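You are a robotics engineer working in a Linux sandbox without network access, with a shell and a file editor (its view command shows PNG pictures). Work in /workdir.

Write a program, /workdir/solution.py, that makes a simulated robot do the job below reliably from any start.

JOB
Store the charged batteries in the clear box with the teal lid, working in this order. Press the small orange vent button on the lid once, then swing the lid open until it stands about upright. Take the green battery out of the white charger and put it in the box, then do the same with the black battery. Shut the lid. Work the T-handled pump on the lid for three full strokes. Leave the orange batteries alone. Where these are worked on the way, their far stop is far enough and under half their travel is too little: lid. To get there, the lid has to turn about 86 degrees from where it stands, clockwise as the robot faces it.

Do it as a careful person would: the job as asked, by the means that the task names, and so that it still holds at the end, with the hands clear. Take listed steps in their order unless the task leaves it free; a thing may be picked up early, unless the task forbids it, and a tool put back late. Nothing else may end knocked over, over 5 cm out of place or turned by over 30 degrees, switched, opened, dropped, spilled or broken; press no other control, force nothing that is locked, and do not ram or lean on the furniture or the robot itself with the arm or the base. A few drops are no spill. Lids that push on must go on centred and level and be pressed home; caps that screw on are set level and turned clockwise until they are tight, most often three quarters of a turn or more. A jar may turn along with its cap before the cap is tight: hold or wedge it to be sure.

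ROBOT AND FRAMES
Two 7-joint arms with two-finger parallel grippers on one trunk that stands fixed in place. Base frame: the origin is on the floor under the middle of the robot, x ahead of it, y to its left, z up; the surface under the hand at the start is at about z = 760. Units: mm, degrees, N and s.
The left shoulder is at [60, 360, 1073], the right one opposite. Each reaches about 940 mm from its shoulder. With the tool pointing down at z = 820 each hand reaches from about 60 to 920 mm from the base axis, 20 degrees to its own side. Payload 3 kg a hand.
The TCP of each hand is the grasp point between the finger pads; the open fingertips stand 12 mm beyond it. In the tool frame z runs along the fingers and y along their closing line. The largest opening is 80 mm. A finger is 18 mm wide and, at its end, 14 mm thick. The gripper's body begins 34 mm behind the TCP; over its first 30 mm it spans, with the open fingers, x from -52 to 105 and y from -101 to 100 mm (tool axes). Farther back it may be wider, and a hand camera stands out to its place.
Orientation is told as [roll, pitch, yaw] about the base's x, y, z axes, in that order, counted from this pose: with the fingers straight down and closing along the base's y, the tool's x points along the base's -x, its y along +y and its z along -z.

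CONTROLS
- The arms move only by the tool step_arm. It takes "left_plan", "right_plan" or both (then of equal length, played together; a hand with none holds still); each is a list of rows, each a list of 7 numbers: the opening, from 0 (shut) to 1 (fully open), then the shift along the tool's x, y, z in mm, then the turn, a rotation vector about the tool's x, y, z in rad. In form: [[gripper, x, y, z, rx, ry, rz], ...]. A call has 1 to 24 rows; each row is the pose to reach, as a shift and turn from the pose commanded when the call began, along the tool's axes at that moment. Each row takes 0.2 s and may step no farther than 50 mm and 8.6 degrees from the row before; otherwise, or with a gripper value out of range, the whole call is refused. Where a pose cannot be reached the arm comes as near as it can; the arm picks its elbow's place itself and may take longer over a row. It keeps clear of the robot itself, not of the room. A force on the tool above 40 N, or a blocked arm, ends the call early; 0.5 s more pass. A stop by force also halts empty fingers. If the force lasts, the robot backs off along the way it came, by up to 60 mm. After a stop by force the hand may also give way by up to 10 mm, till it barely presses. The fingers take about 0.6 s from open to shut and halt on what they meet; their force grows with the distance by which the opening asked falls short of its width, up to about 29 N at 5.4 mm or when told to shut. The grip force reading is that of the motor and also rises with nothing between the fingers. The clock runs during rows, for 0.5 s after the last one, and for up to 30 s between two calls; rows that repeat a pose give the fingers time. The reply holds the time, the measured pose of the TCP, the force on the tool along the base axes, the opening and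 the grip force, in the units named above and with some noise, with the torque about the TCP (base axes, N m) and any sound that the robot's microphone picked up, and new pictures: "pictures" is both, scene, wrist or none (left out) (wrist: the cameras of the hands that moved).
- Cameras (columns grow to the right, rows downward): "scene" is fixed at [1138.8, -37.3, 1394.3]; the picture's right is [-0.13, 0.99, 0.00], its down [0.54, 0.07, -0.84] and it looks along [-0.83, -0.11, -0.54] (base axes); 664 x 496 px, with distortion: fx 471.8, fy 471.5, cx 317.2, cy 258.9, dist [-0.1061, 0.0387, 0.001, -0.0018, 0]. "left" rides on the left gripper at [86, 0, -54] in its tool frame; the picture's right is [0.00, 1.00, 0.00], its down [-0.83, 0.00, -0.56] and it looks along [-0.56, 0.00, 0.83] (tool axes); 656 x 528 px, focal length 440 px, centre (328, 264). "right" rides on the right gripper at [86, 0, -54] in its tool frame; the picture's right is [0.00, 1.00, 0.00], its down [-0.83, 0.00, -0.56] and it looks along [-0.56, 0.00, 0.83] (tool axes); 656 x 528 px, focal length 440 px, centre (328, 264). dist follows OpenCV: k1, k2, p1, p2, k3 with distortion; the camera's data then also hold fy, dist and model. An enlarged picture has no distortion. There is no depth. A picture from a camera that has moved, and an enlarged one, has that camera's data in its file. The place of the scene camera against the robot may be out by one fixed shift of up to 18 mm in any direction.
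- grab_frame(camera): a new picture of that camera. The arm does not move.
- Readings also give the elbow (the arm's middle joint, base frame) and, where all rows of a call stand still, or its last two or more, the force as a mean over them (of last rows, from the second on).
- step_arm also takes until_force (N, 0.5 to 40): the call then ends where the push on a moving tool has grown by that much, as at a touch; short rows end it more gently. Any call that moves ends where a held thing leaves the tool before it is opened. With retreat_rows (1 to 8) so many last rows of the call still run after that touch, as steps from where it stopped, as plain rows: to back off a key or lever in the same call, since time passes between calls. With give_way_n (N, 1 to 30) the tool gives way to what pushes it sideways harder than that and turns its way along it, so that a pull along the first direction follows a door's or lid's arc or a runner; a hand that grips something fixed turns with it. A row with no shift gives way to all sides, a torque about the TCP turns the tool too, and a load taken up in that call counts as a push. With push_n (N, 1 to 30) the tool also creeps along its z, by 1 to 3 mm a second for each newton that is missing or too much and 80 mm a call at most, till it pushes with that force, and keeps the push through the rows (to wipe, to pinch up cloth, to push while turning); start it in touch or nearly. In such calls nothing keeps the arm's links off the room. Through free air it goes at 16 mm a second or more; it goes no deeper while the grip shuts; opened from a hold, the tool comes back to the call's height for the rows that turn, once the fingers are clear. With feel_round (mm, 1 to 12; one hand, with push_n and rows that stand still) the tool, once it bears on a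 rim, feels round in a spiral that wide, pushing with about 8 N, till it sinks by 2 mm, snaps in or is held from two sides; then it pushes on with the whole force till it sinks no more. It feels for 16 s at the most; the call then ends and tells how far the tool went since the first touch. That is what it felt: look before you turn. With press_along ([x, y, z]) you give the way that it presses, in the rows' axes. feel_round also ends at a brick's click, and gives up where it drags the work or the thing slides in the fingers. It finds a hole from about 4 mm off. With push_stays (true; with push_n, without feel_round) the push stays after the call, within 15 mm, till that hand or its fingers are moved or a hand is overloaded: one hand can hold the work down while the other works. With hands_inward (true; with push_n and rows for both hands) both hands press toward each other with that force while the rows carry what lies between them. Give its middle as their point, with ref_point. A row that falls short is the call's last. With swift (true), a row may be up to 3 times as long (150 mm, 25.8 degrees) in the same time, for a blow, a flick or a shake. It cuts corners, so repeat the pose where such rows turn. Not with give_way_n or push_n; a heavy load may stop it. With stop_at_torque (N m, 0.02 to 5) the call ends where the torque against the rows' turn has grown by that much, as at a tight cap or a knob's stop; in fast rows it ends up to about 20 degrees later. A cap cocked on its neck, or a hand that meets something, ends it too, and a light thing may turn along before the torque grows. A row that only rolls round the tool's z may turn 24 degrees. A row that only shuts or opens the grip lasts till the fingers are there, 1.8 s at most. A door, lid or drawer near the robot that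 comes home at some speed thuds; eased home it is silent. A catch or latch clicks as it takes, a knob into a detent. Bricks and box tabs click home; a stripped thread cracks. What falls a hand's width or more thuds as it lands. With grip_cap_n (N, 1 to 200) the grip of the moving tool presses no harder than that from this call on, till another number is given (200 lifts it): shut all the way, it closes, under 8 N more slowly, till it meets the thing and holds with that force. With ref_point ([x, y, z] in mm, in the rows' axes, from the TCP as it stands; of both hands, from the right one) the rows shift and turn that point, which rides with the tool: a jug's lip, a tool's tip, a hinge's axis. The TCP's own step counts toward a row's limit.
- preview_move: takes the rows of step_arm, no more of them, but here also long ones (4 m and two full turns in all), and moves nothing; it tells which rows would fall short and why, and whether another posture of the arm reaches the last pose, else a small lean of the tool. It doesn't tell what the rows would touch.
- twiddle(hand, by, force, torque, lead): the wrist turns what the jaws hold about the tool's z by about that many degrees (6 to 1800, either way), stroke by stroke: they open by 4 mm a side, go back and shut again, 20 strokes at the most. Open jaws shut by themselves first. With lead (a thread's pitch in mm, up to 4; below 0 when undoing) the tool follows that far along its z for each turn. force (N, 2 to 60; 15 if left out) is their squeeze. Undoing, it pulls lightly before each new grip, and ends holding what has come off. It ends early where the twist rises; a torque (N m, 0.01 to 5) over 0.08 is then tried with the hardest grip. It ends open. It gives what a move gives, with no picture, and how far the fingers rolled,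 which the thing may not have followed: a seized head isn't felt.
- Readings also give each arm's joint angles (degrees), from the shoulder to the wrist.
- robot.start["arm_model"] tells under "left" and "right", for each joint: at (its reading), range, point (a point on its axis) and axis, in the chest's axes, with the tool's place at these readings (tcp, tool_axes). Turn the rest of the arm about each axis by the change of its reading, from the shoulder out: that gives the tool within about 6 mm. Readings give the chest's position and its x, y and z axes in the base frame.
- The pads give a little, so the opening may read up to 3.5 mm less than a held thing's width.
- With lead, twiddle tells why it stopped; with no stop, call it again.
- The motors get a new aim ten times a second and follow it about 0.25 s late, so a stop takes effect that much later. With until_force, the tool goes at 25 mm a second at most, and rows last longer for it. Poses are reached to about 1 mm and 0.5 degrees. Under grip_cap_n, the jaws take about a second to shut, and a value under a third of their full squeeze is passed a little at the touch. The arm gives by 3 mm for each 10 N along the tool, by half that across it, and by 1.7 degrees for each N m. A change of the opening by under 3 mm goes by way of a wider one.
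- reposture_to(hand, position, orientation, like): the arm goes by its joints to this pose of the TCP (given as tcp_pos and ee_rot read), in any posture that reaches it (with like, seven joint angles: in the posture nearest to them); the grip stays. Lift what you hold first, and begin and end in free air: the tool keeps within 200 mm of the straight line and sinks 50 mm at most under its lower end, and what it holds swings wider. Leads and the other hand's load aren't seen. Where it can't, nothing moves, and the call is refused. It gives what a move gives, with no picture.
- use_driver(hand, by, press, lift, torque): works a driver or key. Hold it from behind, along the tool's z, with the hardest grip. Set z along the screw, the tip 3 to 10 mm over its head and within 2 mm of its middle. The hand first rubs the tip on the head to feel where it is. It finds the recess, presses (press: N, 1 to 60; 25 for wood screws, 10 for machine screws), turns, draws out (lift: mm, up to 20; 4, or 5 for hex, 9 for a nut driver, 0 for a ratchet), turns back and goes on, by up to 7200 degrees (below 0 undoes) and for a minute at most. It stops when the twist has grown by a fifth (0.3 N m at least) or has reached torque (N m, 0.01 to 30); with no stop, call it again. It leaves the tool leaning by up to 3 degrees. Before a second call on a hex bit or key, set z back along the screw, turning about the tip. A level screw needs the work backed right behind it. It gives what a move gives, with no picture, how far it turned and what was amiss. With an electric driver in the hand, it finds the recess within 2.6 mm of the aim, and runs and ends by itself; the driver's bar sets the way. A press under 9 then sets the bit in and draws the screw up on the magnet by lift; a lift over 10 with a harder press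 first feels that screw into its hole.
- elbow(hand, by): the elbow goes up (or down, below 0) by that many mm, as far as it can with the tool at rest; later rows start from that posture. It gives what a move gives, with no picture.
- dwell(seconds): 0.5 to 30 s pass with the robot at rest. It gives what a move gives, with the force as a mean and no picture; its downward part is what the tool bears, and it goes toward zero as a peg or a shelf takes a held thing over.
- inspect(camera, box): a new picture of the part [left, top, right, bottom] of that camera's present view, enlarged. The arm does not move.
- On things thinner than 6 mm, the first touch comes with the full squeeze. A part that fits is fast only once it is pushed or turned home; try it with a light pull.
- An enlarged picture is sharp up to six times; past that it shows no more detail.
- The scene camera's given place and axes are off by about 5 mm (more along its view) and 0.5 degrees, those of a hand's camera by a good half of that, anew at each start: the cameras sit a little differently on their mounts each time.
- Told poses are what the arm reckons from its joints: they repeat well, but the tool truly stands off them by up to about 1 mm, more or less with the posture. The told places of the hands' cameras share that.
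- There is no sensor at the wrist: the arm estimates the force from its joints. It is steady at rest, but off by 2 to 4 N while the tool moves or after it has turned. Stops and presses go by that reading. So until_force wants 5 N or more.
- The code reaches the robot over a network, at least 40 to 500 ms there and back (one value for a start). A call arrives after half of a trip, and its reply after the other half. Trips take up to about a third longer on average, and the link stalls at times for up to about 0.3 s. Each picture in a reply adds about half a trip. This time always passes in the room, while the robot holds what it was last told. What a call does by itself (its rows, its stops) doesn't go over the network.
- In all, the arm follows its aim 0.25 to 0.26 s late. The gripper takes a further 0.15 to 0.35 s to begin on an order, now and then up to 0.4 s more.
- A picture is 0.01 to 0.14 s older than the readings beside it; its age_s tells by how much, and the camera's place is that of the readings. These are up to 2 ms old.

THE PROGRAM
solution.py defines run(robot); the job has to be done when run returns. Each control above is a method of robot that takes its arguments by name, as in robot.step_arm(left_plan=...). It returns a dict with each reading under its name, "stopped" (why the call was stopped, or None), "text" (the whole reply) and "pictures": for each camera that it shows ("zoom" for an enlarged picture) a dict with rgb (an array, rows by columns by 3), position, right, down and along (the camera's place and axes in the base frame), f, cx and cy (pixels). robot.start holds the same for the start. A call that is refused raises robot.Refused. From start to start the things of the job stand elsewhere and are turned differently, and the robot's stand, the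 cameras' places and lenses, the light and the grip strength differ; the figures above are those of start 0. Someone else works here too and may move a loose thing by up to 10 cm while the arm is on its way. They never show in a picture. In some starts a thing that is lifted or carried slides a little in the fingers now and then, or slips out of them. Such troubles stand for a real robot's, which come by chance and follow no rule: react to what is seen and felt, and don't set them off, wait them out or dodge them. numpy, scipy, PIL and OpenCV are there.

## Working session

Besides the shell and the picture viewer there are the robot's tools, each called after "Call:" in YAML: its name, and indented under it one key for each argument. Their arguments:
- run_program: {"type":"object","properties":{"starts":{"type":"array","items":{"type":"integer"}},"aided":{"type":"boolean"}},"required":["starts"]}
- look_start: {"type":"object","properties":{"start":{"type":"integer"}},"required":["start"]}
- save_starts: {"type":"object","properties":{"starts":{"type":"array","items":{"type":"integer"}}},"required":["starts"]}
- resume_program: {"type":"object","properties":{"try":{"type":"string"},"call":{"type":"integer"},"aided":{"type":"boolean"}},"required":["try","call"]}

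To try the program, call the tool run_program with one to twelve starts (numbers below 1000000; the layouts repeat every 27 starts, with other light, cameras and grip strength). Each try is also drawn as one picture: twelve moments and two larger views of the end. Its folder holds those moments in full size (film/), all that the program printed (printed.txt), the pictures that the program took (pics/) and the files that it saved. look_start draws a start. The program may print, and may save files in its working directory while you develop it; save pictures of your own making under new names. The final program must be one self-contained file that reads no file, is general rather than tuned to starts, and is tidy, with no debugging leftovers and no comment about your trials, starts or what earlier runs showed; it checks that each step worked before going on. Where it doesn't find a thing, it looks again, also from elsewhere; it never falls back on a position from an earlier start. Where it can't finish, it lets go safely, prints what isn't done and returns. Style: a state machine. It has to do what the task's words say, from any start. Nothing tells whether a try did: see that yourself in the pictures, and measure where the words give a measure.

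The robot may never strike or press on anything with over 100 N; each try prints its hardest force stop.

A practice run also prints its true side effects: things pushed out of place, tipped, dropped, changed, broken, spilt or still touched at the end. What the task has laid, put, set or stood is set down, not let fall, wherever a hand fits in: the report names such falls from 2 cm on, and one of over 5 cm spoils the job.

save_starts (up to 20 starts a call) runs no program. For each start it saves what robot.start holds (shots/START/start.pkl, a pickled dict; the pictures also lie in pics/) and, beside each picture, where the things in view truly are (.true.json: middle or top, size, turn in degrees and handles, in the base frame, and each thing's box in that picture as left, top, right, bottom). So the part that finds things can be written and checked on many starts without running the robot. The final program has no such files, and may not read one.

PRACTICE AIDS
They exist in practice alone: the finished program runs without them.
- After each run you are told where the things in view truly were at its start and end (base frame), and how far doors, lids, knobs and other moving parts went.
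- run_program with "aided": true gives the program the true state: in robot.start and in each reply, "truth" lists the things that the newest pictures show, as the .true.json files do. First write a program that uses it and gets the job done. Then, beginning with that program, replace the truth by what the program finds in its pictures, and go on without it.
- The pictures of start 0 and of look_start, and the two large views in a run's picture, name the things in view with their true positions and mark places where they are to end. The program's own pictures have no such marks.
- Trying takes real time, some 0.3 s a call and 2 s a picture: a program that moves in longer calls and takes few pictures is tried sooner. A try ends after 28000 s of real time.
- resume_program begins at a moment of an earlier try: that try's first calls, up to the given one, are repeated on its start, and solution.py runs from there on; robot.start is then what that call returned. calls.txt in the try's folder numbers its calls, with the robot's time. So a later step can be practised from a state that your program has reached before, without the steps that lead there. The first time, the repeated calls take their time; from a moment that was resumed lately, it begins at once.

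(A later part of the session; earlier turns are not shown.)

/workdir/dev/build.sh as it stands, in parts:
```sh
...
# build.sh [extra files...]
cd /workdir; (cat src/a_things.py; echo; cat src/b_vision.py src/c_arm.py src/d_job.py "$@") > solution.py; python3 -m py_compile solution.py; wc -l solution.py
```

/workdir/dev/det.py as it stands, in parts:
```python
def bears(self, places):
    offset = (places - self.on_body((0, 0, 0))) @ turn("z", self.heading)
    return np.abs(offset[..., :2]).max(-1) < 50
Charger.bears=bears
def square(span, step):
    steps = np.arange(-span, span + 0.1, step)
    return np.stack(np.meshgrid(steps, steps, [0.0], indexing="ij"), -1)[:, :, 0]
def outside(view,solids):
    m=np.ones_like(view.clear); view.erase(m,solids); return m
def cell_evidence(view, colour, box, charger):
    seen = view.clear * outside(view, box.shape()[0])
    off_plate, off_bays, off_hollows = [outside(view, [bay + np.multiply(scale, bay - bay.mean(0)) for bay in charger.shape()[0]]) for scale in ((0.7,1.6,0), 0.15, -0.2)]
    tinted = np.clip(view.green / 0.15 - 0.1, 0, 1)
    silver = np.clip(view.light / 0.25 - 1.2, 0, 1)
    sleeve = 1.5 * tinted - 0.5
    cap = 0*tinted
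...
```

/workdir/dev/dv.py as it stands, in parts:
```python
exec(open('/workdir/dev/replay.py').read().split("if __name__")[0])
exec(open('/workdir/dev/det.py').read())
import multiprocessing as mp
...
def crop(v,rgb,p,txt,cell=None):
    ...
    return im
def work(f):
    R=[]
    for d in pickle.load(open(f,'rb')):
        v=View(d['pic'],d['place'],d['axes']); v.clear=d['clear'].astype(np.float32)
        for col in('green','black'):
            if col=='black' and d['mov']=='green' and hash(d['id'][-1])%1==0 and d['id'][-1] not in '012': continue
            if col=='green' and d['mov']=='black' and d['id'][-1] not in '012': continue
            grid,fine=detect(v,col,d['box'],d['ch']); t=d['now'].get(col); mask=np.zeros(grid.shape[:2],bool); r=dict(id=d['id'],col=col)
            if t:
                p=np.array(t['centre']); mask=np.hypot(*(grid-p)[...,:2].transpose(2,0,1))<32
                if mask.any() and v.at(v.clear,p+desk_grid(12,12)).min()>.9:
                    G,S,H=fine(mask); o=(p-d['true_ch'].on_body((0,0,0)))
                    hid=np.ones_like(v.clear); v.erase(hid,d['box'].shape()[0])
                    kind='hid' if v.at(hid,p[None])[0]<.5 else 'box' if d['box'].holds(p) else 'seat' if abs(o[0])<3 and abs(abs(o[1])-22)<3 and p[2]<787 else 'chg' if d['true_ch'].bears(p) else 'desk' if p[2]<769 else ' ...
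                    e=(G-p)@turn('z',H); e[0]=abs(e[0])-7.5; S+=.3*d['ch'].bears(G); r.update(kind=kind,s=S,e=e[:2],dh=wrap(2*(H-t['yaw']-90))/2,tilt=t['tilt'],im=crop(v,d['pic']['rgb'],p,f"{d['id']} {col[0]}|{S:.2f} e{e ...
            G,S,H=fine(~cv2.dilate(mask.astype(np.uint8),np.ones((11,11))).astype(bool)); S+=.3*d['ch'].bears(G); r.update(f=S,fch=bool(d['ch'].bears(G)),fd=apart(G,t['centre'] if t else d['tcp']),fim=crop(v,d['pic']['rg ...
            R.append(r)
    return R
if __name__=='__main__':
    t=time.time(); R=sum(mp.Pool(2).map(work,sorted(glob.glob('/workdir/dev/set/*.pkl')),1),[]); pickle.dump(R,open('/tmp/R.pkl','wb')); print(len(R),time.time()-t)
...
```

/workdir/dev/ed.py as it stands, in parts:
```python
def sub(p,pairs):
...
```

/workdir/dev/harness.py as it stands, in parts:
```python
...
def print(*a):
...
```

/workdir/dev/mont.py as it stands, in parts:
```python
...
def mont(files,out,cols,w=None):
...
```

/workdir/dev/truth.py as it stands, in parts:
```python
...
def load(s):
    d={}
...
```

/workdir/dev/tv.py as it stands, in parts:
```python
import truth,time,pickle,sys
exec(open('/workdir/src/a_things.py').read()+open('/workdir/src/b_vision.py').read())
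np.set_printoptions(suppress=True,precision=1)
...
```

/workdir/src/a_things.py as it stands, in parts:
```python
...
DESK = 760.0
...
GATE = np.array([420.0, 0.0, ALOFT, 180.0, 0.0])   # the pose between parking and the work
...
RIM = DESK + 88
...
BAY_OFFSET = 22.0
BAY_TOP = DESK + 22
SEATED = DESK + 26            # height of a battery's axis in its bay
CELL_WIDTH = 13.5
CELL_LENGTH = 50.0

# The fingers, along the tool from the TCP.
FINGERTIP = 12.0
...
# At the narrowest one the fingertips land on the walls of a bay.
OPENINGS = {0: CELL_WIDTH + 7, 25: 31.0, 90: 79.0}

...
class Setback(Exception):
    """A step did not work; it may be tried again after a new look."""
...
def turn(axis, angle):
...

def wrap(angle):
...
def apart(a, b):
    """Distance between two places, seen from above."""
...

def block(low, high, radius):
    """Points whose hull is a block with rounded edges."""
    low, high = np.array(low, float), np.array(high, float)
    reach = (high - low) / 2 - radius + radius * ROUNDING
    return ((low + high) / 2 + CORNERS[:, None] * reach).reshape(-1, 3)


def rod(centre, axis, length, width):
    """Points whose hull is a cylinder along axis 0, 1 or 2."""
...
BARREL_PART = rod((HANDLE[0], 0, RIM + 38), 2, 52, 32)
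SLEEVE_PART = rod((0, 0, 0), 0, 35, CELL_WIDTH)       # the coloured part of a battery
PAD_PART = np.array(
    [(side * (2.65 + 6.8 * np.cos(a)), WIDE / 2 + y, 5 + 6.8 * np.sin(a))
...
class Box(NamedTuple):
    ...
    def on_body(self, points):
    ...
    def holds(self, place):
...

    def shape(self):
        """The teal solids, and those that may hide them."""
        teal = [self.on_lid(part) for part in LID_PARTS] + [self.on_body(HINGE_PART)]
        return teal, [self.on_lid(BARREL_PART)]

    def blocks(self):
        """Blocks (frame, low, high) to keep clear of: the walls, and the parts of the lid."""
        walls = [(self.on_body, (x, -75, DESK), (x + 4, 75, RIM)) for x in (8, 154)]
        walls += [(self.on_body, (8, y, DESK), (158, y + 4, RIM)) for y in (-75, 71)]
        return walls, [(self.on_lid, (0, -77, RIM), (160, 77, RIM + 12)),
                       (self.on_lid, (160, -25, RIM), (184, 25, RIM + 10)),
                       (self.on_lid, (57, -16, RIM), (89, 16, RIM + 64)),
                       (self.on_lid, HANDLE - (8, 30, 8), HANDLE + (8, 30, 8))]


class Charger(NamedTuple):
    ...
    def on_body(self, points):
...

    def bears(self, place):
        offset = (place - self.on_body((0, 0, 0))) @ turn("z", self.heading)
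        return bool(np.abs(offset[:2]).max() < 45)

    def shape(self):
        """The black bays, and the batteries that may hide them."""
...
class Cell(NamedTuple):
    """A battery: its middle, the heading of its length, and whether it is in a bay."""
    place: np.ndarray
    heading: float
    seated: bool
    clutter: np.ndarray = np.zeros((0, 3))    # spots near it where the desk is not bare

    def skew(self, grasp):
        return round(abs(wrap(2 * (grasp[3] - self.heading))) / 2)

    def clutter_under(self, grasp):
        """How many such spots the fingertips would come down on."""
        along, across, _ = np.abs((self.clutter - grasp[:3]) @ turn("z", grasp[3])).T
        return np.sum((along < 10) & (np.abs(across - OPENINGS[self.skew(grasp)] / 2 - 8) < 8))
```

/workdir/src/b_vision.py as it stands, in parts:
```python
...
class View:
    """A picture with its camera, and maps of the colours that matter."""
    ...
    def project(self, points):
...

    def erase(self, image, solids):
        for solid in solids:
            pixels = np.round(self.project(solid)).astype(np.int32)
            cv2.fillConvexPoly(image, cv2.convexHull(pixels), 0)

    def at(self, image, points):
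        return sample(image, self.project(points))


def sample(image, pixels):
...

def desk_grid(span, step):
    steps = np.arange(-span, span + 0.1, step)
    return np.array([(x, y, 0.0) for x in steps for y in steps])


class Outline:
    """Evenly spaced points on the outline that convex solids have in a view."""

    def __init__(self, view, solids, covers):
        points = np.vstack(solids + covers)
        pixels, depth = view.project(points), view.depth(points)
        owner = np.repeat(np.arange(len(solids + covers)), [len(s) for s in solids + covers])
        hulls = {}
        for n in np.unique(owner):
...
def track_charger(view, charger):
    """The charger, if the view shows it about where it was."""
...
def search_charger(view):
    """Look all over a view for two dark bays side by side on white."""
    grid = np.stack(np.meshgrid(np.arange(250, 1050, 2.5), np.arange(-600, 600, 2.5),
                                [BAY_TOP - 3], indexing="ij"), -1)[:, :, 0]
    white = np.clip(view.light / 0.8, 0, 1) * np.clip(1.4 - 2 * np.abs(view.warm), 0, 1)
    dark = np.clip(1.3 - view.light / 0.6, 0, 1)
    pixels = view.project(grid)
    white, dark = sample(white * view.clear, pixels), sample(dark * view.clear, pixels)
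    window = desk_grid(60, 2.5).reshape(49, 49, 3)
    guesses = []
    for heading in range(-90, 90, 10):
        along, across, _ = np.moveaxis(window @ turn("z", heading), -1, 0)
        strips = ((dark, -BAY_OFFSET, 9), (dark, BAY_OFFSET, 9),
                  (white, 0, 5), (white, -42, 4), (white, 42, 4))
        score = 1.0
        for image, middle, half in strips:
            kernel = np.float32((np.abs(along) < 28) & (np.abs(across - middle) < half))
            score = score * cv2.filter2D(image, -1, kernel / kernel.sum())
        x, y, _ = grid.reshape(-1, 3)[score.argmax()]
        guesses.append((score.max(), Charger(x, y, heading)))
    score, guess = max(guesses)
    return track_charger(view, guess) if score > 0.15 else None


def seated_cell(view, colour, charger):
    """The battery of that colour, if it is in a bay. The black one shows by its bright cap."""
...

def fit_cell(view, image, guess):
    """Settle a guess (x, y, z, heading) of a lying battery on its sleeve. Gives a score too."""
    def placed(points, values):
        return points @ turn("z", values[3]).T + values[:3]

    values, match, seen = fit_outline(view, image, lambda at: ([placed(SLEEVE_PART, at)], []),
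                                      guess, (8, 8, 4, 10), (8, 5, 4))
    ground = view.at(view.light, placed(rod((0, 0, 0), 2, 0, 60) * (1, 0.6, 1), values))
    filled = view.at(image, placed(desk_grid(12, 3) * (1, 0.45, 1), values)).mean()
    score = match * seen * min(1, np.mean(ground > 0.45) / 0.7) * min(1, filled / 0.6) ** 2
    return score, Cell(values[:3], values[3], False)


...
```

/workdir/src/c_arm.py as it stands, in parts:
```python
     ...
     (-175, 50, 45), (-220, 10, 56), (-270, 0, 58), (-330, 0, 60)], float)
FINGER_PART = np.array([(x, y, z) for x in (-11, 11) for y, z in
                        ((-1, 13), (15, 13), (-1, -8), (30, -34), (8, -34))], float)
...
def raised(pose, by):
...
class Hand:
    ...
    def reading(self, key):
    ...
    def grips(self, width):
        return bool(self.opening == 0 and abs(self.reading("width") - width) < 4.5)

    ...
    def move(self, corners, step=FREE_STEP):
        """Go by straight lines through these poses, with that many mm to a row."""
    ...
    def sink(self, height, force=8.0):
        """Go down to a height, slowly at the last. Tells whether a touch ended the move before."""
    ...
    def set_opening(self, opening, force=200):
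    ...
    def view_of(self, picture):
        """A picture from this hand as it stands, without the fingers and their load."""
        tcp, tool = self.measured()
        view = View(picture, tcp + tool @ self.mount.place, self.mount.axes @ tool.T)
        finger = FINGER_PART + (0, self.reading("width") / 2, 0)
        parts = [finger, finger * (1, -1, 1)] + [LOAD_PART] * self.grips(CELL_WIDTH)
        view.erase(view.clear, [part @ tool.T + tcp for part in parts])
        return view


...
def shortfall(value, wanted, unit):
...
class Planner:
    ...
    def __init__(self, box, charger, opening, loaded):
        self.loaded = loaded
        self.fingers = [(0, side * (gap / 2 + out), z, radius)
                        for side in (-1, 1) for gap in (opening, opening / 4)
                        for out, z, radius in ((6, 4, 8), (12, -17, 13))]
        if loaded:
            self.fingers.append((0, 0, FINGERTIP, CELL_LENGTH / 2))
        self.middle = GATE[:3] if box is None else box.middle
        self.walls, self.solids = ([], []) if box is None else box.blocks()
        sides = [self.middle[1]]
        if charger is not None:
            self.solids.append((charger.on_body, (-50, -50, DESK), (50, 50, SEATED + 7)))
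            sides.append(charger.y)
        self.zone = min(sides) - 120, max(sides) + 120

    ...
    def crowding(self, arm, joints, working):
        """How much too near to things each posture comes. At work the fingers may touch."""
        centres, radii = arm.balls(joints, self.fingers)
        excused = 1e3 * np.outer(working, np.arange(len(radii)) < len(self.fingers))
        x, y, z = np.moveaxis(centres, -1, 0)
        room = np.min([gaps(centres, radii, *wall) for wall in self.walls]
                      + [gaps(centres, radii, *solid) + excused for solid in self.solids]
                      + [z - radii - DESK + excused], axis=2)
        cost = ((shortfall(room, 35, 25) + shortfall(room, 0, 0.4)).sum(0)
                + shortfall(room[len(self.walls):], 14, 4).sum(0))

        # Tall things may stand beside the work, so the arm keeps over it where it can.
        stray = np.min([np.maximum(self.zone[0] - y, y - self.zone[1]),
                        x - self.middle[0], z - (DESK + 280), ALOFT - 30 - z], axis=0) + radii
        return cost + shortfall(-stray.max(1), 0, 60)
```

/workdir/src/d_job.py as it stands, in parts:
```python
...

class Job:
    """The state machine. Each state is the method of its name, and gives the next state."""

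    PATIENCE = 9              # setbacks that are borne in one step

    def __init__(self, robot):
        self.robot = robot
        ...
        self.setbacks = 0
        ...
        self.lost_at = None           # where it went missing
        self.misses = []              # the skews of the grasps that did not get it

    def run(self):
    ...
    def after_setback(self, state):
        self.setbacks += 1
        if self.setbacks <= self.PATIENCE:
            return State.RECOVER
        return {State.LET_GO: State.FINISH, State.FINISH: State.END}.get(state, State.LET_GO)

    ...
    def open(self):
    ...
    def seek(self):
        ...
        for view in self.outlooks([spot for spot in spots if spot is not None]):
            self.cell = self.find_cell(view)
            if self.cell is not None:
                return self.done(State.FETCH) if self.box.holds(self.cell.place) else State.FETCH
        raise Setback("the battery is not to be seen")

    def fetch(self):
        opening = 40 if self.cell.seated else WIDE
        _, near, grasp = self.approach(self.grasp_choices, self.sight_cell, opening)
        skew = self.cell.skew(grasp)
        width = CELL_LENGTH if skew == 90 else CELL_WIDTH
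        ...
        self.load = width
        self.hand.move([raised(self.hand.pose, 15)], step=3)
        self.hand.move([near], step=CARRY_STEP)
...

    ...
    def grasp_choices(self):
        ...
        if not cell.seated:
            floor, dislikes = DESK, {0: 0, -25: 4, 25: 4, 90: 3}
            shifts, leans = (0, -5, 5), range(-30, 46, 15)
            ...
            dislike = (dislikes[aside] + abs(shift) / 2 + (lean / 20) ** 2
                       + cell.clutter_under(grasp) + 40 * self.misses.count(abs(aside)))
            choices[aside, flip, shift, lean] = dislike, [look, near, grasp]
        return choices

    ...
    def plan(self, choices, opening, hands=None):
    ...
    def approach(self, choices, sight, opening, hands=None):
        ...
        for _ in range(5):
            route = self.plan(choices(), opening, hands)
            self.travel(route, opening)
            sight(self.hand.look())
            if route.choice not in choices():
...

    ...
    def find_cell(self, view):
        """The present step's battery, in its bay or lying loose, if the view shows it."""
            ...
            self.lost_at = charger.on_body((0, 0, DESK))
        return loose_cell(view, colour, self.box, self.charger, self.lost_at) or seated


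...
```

View /tmp/m.jpg

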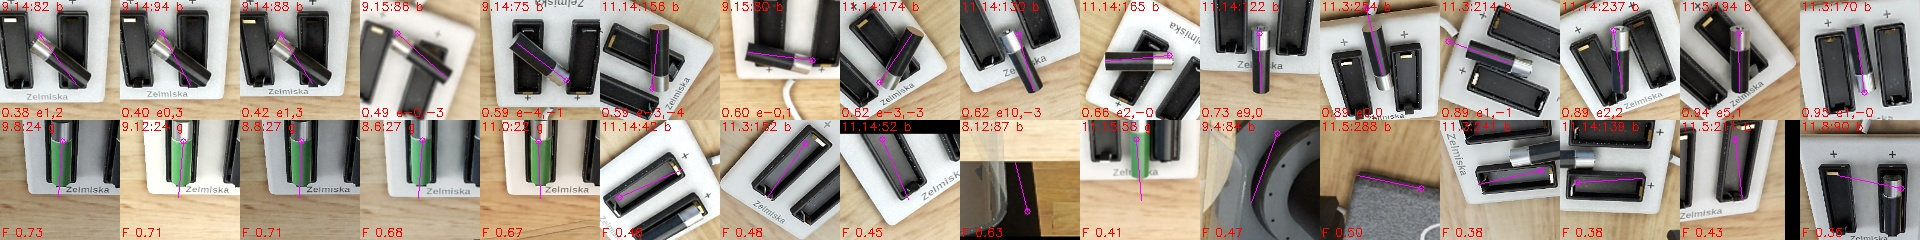

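```bash
cd /workdir && cat > /tmp/e.py <<'E'
import sys; sys.path.insert(0,'dev')
from ed import sub
sub('src/a_things.py',[
("SLEEVE_PART = rod((0, 0, 0), 0, 35, CELL_WIDTH)       # the coloured part of a battery\n","PLATE_PART = block((-50, -50, DESK + 10), (50, 50, DESK + 14), 2)\n"),
("CELL_LENGTH = 50.0\n","CELL_LENGTH = 50.0\nSLEEVE_LENGTH = 35.0          # the coloured part of a battery; the rest is its bright cap\n"),
("{0: CELL_WIDTH + 7, 25: 31.0, 90: 79.0}","{0: CELL_WIDTH + 7, 25: 31.0, 50: 50.0, 75: 76.0, 90: 76.0}"),
('''def block(low, high, radius):''','''def square(span, step):
    """Rows and columns of level points round the origin."""
    steps = np.arange(-span, span + 0.1, step)
    return np.stack(np.meshgrid(steps, steps, [0.0], indexing="ij"), -1)[:, :, 0]


def lattice(span, step):
    return square(span, step).reshape(-1, 3)


def block(low, high, radius):'''),
(('    def bears(self, place):','    def shape(self):\n        """The black'),'''    def bears(self, places):
        offset = (places - self.on_body((0, 0, 0))) @ turn("z", self.heading)
        return np.abs(offset[..., :2]).max(-1) < 50

    def contacts(self):
        """Spots at the ends of the bays, where the contacts stand up."""
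        ends = [(x, y, BAY_TOP) for x in (-27, 27) for y in (-BAY_OFFSET, BAY_OFFSET)]
        return self.on_body(np.vstack([lattice(3, 1.5) + end for end in ends]))

'''),
('''        walls = [(self.on_body, (x, -75, DESK), (x + 4, 75, RIM)) for x in (8, 154)]
        walls += [(self.on_body, (8, y, DESK), (158, y + 4, RIM)) for y in (-75, 71)]
''','''        walls = [(self.on_body, (x, -72, DESK), (x + 5, 72, RIM)) for x in (7, 154)]
        walls += [(self.on_body, (11, y, DESK), (155, y + 5, RIM)) for y in (-76, 71)]
'''),
("# spots near it where the desk is not bare","# spots near it that would stop a fingertip"),
])
sub('src/b_vision.py',[
(('    def erase(self, image, solids):','    def at(self'),'''    def cover(self, solids):
        """A map that is 1 where these solids show, and 0 elsewhere."""
        image = np.zeros_like(self.clear)
        for solid in solids:
            pixels = np.round(self.project(solid)).astype(np.int32)
            cv2.fillConvexPoly(image, cv2.convexHull(pixels), 1)
        return image

'''),
(('def desk_grid(span, step):','class Outline:'),''),
('    window = desk_grid(60, 2.5).reshape(49, 49, 3)\n',''),
('np.moveaxis(window @','np.moveaxis(square(60, 2.5) @'),
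(('def fit_cell(view',None),'''def cell_clues(view, colour, box, charger):
    """Maps of what speaks for a battery's sleeve, for its cap, and for the ground round it."""
    bays, hollows = (view.cover([bay + grown * (bay - bay.mean(0)) for bay in charger.shape()[0]])
                     for grown in (0.15, -0.2))
    tinted = green = np.clip(view.green / 0.15 - 0.1, 0, 1)
    sleeve, cap = 1.5 * green - 0.5, np.zeros_like(green)
    if colour == "black":     # the bays are black too, so they tell only where they are not
        plate = view.cover([charger.on_body(PLATE_PART)]) * (1 - bays)
        bright = np.clip(view.light / 0.25 - 1.2, 0, 1)
        grey = np.clip(1 - np.abs(view.light - 0.6) / 0.3, -0.5, 1)
        dark = np.clip(np.log(0.75 / (view.light + 0.01)) / 1.2 + 0.12 * plate, 0, 1)
        tinted = dark * (1 - green)
        sleeve = np.where(bays, -0.5 * bright - green, 1.5 * tinted - 0.5)
        cap = 0.25 * bright * hollows + 0.3 * grey * plate
    ground = np.clip(view.light / 0.3 - 0.7, 0, 1) * np.clip(1.3 - 1.3 * tinted, 0, 1)
    seen = view.clear * (1 - view.cover(box.shape()[0]))
    return sleeve * seen, cap * seen, 1.5 * np.where(bays, 0.9, ground) * seen


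def cell_scores(clues, step, heading):
    """How well a battery of that heading fits at each point of the clues, seen from above."""
    along, across, _ = np.moveaxis(square(36, step) @ turn("z", heading), -1, 0)
    off = np.maximum(np.abs(along) - SLEEVE_LENGTH / 2, np.abs(across) - CELL_WIDTH / 2)
    parts = (off < 0,
             (np.abs(along - CELL_LENGTH / 2) < 7.5) & (np.abs(across) < 4.5),
             (off > 2.3) & (off < 9) & ((along < 0) | (np.abs(across) > 9)))
    return sum(cv2.filter2D(clue, -1, np.float32(part / part.sum()))
               for clue, part in zip(clues, parts)) - 1.5


def loose_cell(view, colour, box, charger, near):
    """The battery of that colour, if the view shows it lying loose. Far ones must be plainer."""
    clues = cell_clues(view, colour, box, charger)
    place, heading, score = near, 0, 0.0
    searches = (390, 3, np.arange(0, 360, 15)), (54, 1, np.r_[-12:13:3, 168:193:3])
    for span, step, turns in searches:
        grid = square(span, step) + (*place[:2], DESK + 8)
        perched = charger.bears(grid)
        grid[perched, 2] = SEATED
        pixels = view.project(grid)
        flat = [sample(clue, pixels) for clue in clues]
        scores = np.array([cell_scores(flat, step, heading + angle) for angle in turns])
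        distance = np.linalg.norm((grid - near)[..., :2], axis=-1)
        scores += 0.3 * perched - np.maximum(distance - 120, 0) / 1000
        inner = slice(32 // step, -32 // step)
        scores, grid = scores[:, inner, inner], grid[inner, inner]
        best, row, column = np.unravel_index(scores.argmax(), scores.shape)
        place, heading, score = grid[row, column], heading + turns[best], scores.max()
    if score < 0.35:
        return None
    clutter = charger.contacts() if charger.bears(place) else clutter_near(view, place)
    return Cell(place, heading, False, clutter)


def clutter_near(view, place):
    """Spots round a place that do not look like the bare desk."""
    spots = lattice(66, 3) + (*place[:2], DESK + 6)
    warm = view.at(view.warm, spots)
    odd = np.abs(warm - np.percentile(warm, 75) - 0.09) > 0.26
    return spots[odd & (view.at(view.clear, spots) > 0.9)]

'''),
])
s=open('src/b_vision.py').read().replace('desk_grid','lattice'); open('src/b_vision.py','w').write(s)
sub('src/c_arm.py',[
("        view.erase(view.clear, [part @ tool.T + tcp for part in parts])\n","        view.clear *= 1 - view.cover([part @ tool.T + tcp for part in parts])\n"),
('abs(self.reading("width") - width) < 4.5)','-3.5 < self.reading("width") - width < 3)'),
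(('        self.fingers = [(0, side','        if loaded:'),'''        self.fingers = [(x, side * (gap / 2 + y), z, radius) for x, y, z, radius in FINGER_BALLS
                        for side in (-1, 1) for gap in (opening, opening / 4)]
'''),
("FINGER_PART = np.array(","# Balls that cover a finger, from its pad.\nFINGER_BALLS = ((-3, 7, 4, 8.5), (3, 7, 4, 8.5), (0, 11, -13, 13), (0, 18, -28, 13))\nFINGER_PART = np.array("),
("shortfall(room, 0, 0.4)","shortfall(room, 2, 0.15)"),
])
sub('src/d_job.py',[
('''        self.misses = []              # the skews of the grasps that did not get it
''','''        self.aim = GATE               # the last pose of the work in hand
        self.misses = []              # the aims that led to a setback in this step
'''),
('''        self.setbacks += 1
''','''        self.setbacks += 1
        self.misses.append(self.aim)
'''),
(('        skew = self.cell.skew(grasp)','        self.hand.move([raised(self.hand.pose, 15)]'),'''        self.hand.opening = OPENINGS[self.cell.skew(grasp)]
        self.hand.move([near])
        touched = self.hand.sink(grasp[2] - 8, force=6)
        if touched and self.hand.pose[2] < grasp[2] + (2.5 if self.cell.seated else 27):
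            self.hand.set_opening(0)
        self.load = next(filter(self.hand.grips, (CELL_WIDTH, CELL_LENGTH)), 0.0)
        if not self.load:
            self.lost_at = self.cell.place
            raise Setback("the fingers did not get hold of the battery")
'''),
("{0: 0, -25: 4, 25: 4, 90: 3}","{0: 0, 90: 3, -25: 4, 25: 4, -75: 12, 75: 12, -50: 20, 50: 20}"),
("            floor, dislikes = DESK, {0: 0, 90: 3, -25: 4, 25: 4, -75: 12, 75: 12, -50: 20, 50: 20}\n            shifts, leans = (0, -5, 5), range(-30, 46, 15)\n",
 "            floor, shifts, leans = DESK, (0, -5, 5), range(-30, 46, 15)\n            dislikes = {0: 0, 90: 3, -25: 4, 25: 4, -75: 12, 75: 12, -50: 20, 50: 20}\n"),
("+ cell.clutter_under(grasp) + 40 * self.misses.count(abs(aside)))","+ cell.clutter_under(grasp)\n                       + sum(400 * likeness(grasp, miss) for miss in self.misses))"),
('''            route = self.plan(choices(), opening, hands)
''','''            route = self.plan(choices(), opening, hands)
            self.aim = route.work[-1]
'''),
('''class Job:
''','''def likeness(a, b):
    """From 1 for the same grasp down to 0 for unlike ones."""
    unlike = apart(a, b) / 6, wrap(2 * (a[3] - b[3])) / 20, (a[4] - b[4]) / 20
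    return 1 / (1 + np.dot(unlike, unlike)) ** 2


class Job:
'''),
('''        self.cell = self.find_cell(view)
        if self.cell is None or self.box.holds(self.cell.place):
            raise Setback("the battery is not where it was")
''','''        cell = self.find_cell(view)
        if cell is None or self.box.holds(cell.place):
            raise Setback("the battery is not where it was")
        turned = wrap(2 * (cell.heading - self.cell.heading)) / 2
        self.cell = cell._replace(heading=self.cell.heading + turned)
'''),
('''        return loose_cell(view, colour, self.box, self.charger, self.lost_at) or seated
''','''        near = self.lost_at if self.cell is None else self.cell.place
        return loose_cell(view, colour, self.box, self.charger, near) or seated
'''),
])
E
python3 /tmp/e.py && cat > dev/dv2.py <<'E'
"loose_cell as in the program, on the labelled set"
exec(open('/workdir/dev/dv.py').read().replace("exec(open('/workdir/dev/det.py').read())","").split("def work")[0])
def work(f):
    R=[]; rng=np.random.default_rng(0)
    for d in pickle.load(open(f,'rb')):
        v=View(d['pic'],d['place'],d['axes']); v.clear=d['clear'].astype(np.float32); col=d['mov']; t=d['now'].get(col); p=t and np.array(t['centre'])
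        if t and p[2]>800: t=None
        near=(p if t else d['ch'].on_body((0,0,0)))+np.r_[rng.normal(0,50,2),0]
        c=loose_cell(v,col,d['box'],d['ch'],near); vis=t and (v.at(v.clear*(1-v.cover(d['box'].shape()[0])),p+lattice(15,15)).min()>.9)
        s=seated_cell(v,col,d['ch']) if track_charger(v,d['ch']) else None
        if c and t and apart(c.place,p)<22:
            e=(c.place-p)@turn('z',c.heading); seat=s and apart(s.place,p)<4 and p[2]<787
            R.append(('seatedloose' if seat else 'ok' if abs(e[1])<4 else 'off',crop(v,d['pic']['rgb'],p,f"{d['id']}|{'S' if seat else ''} e{e[0]:.0f},{e[1]:.0f}",c)))
        elif c: R.append(('FP',crop(v,d['pic']['rgb'],c.place,d['id']+'|FP',c)))
        elif vis and not(s and apart(s.place,p)<8): R.append(('FN',crop(v,d['pic']['rgb'],p,d['id']+'|FN')))
    return R
if __name__=='__main__':
    R=sum(mp.Pool(2).map(work,sorted(sum([glob.glob(f'/workdir/dev/set/{a}.*.pkl') for a in sys.argv[1:]],[])),1),[])
    print({k:sum(r[0]==k for r in R) for k in dict(R)})
    mont(sum([[r[1] for r in R if r[0]==k][:16] for k in('FP','FN','off','seatedloose')],[]),'/tmp/m.jpg',16,120)
E
export OMP_NUM_THREADS=1 OPENBLAS_NUM_THREADS=1; timeout 570 python3 dev/dv2.py 8 9 11
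```

```text
{'seatedloose': 45, 'ok': 227, 'off': 7, 'FN': 15, 'FP': 3}
```

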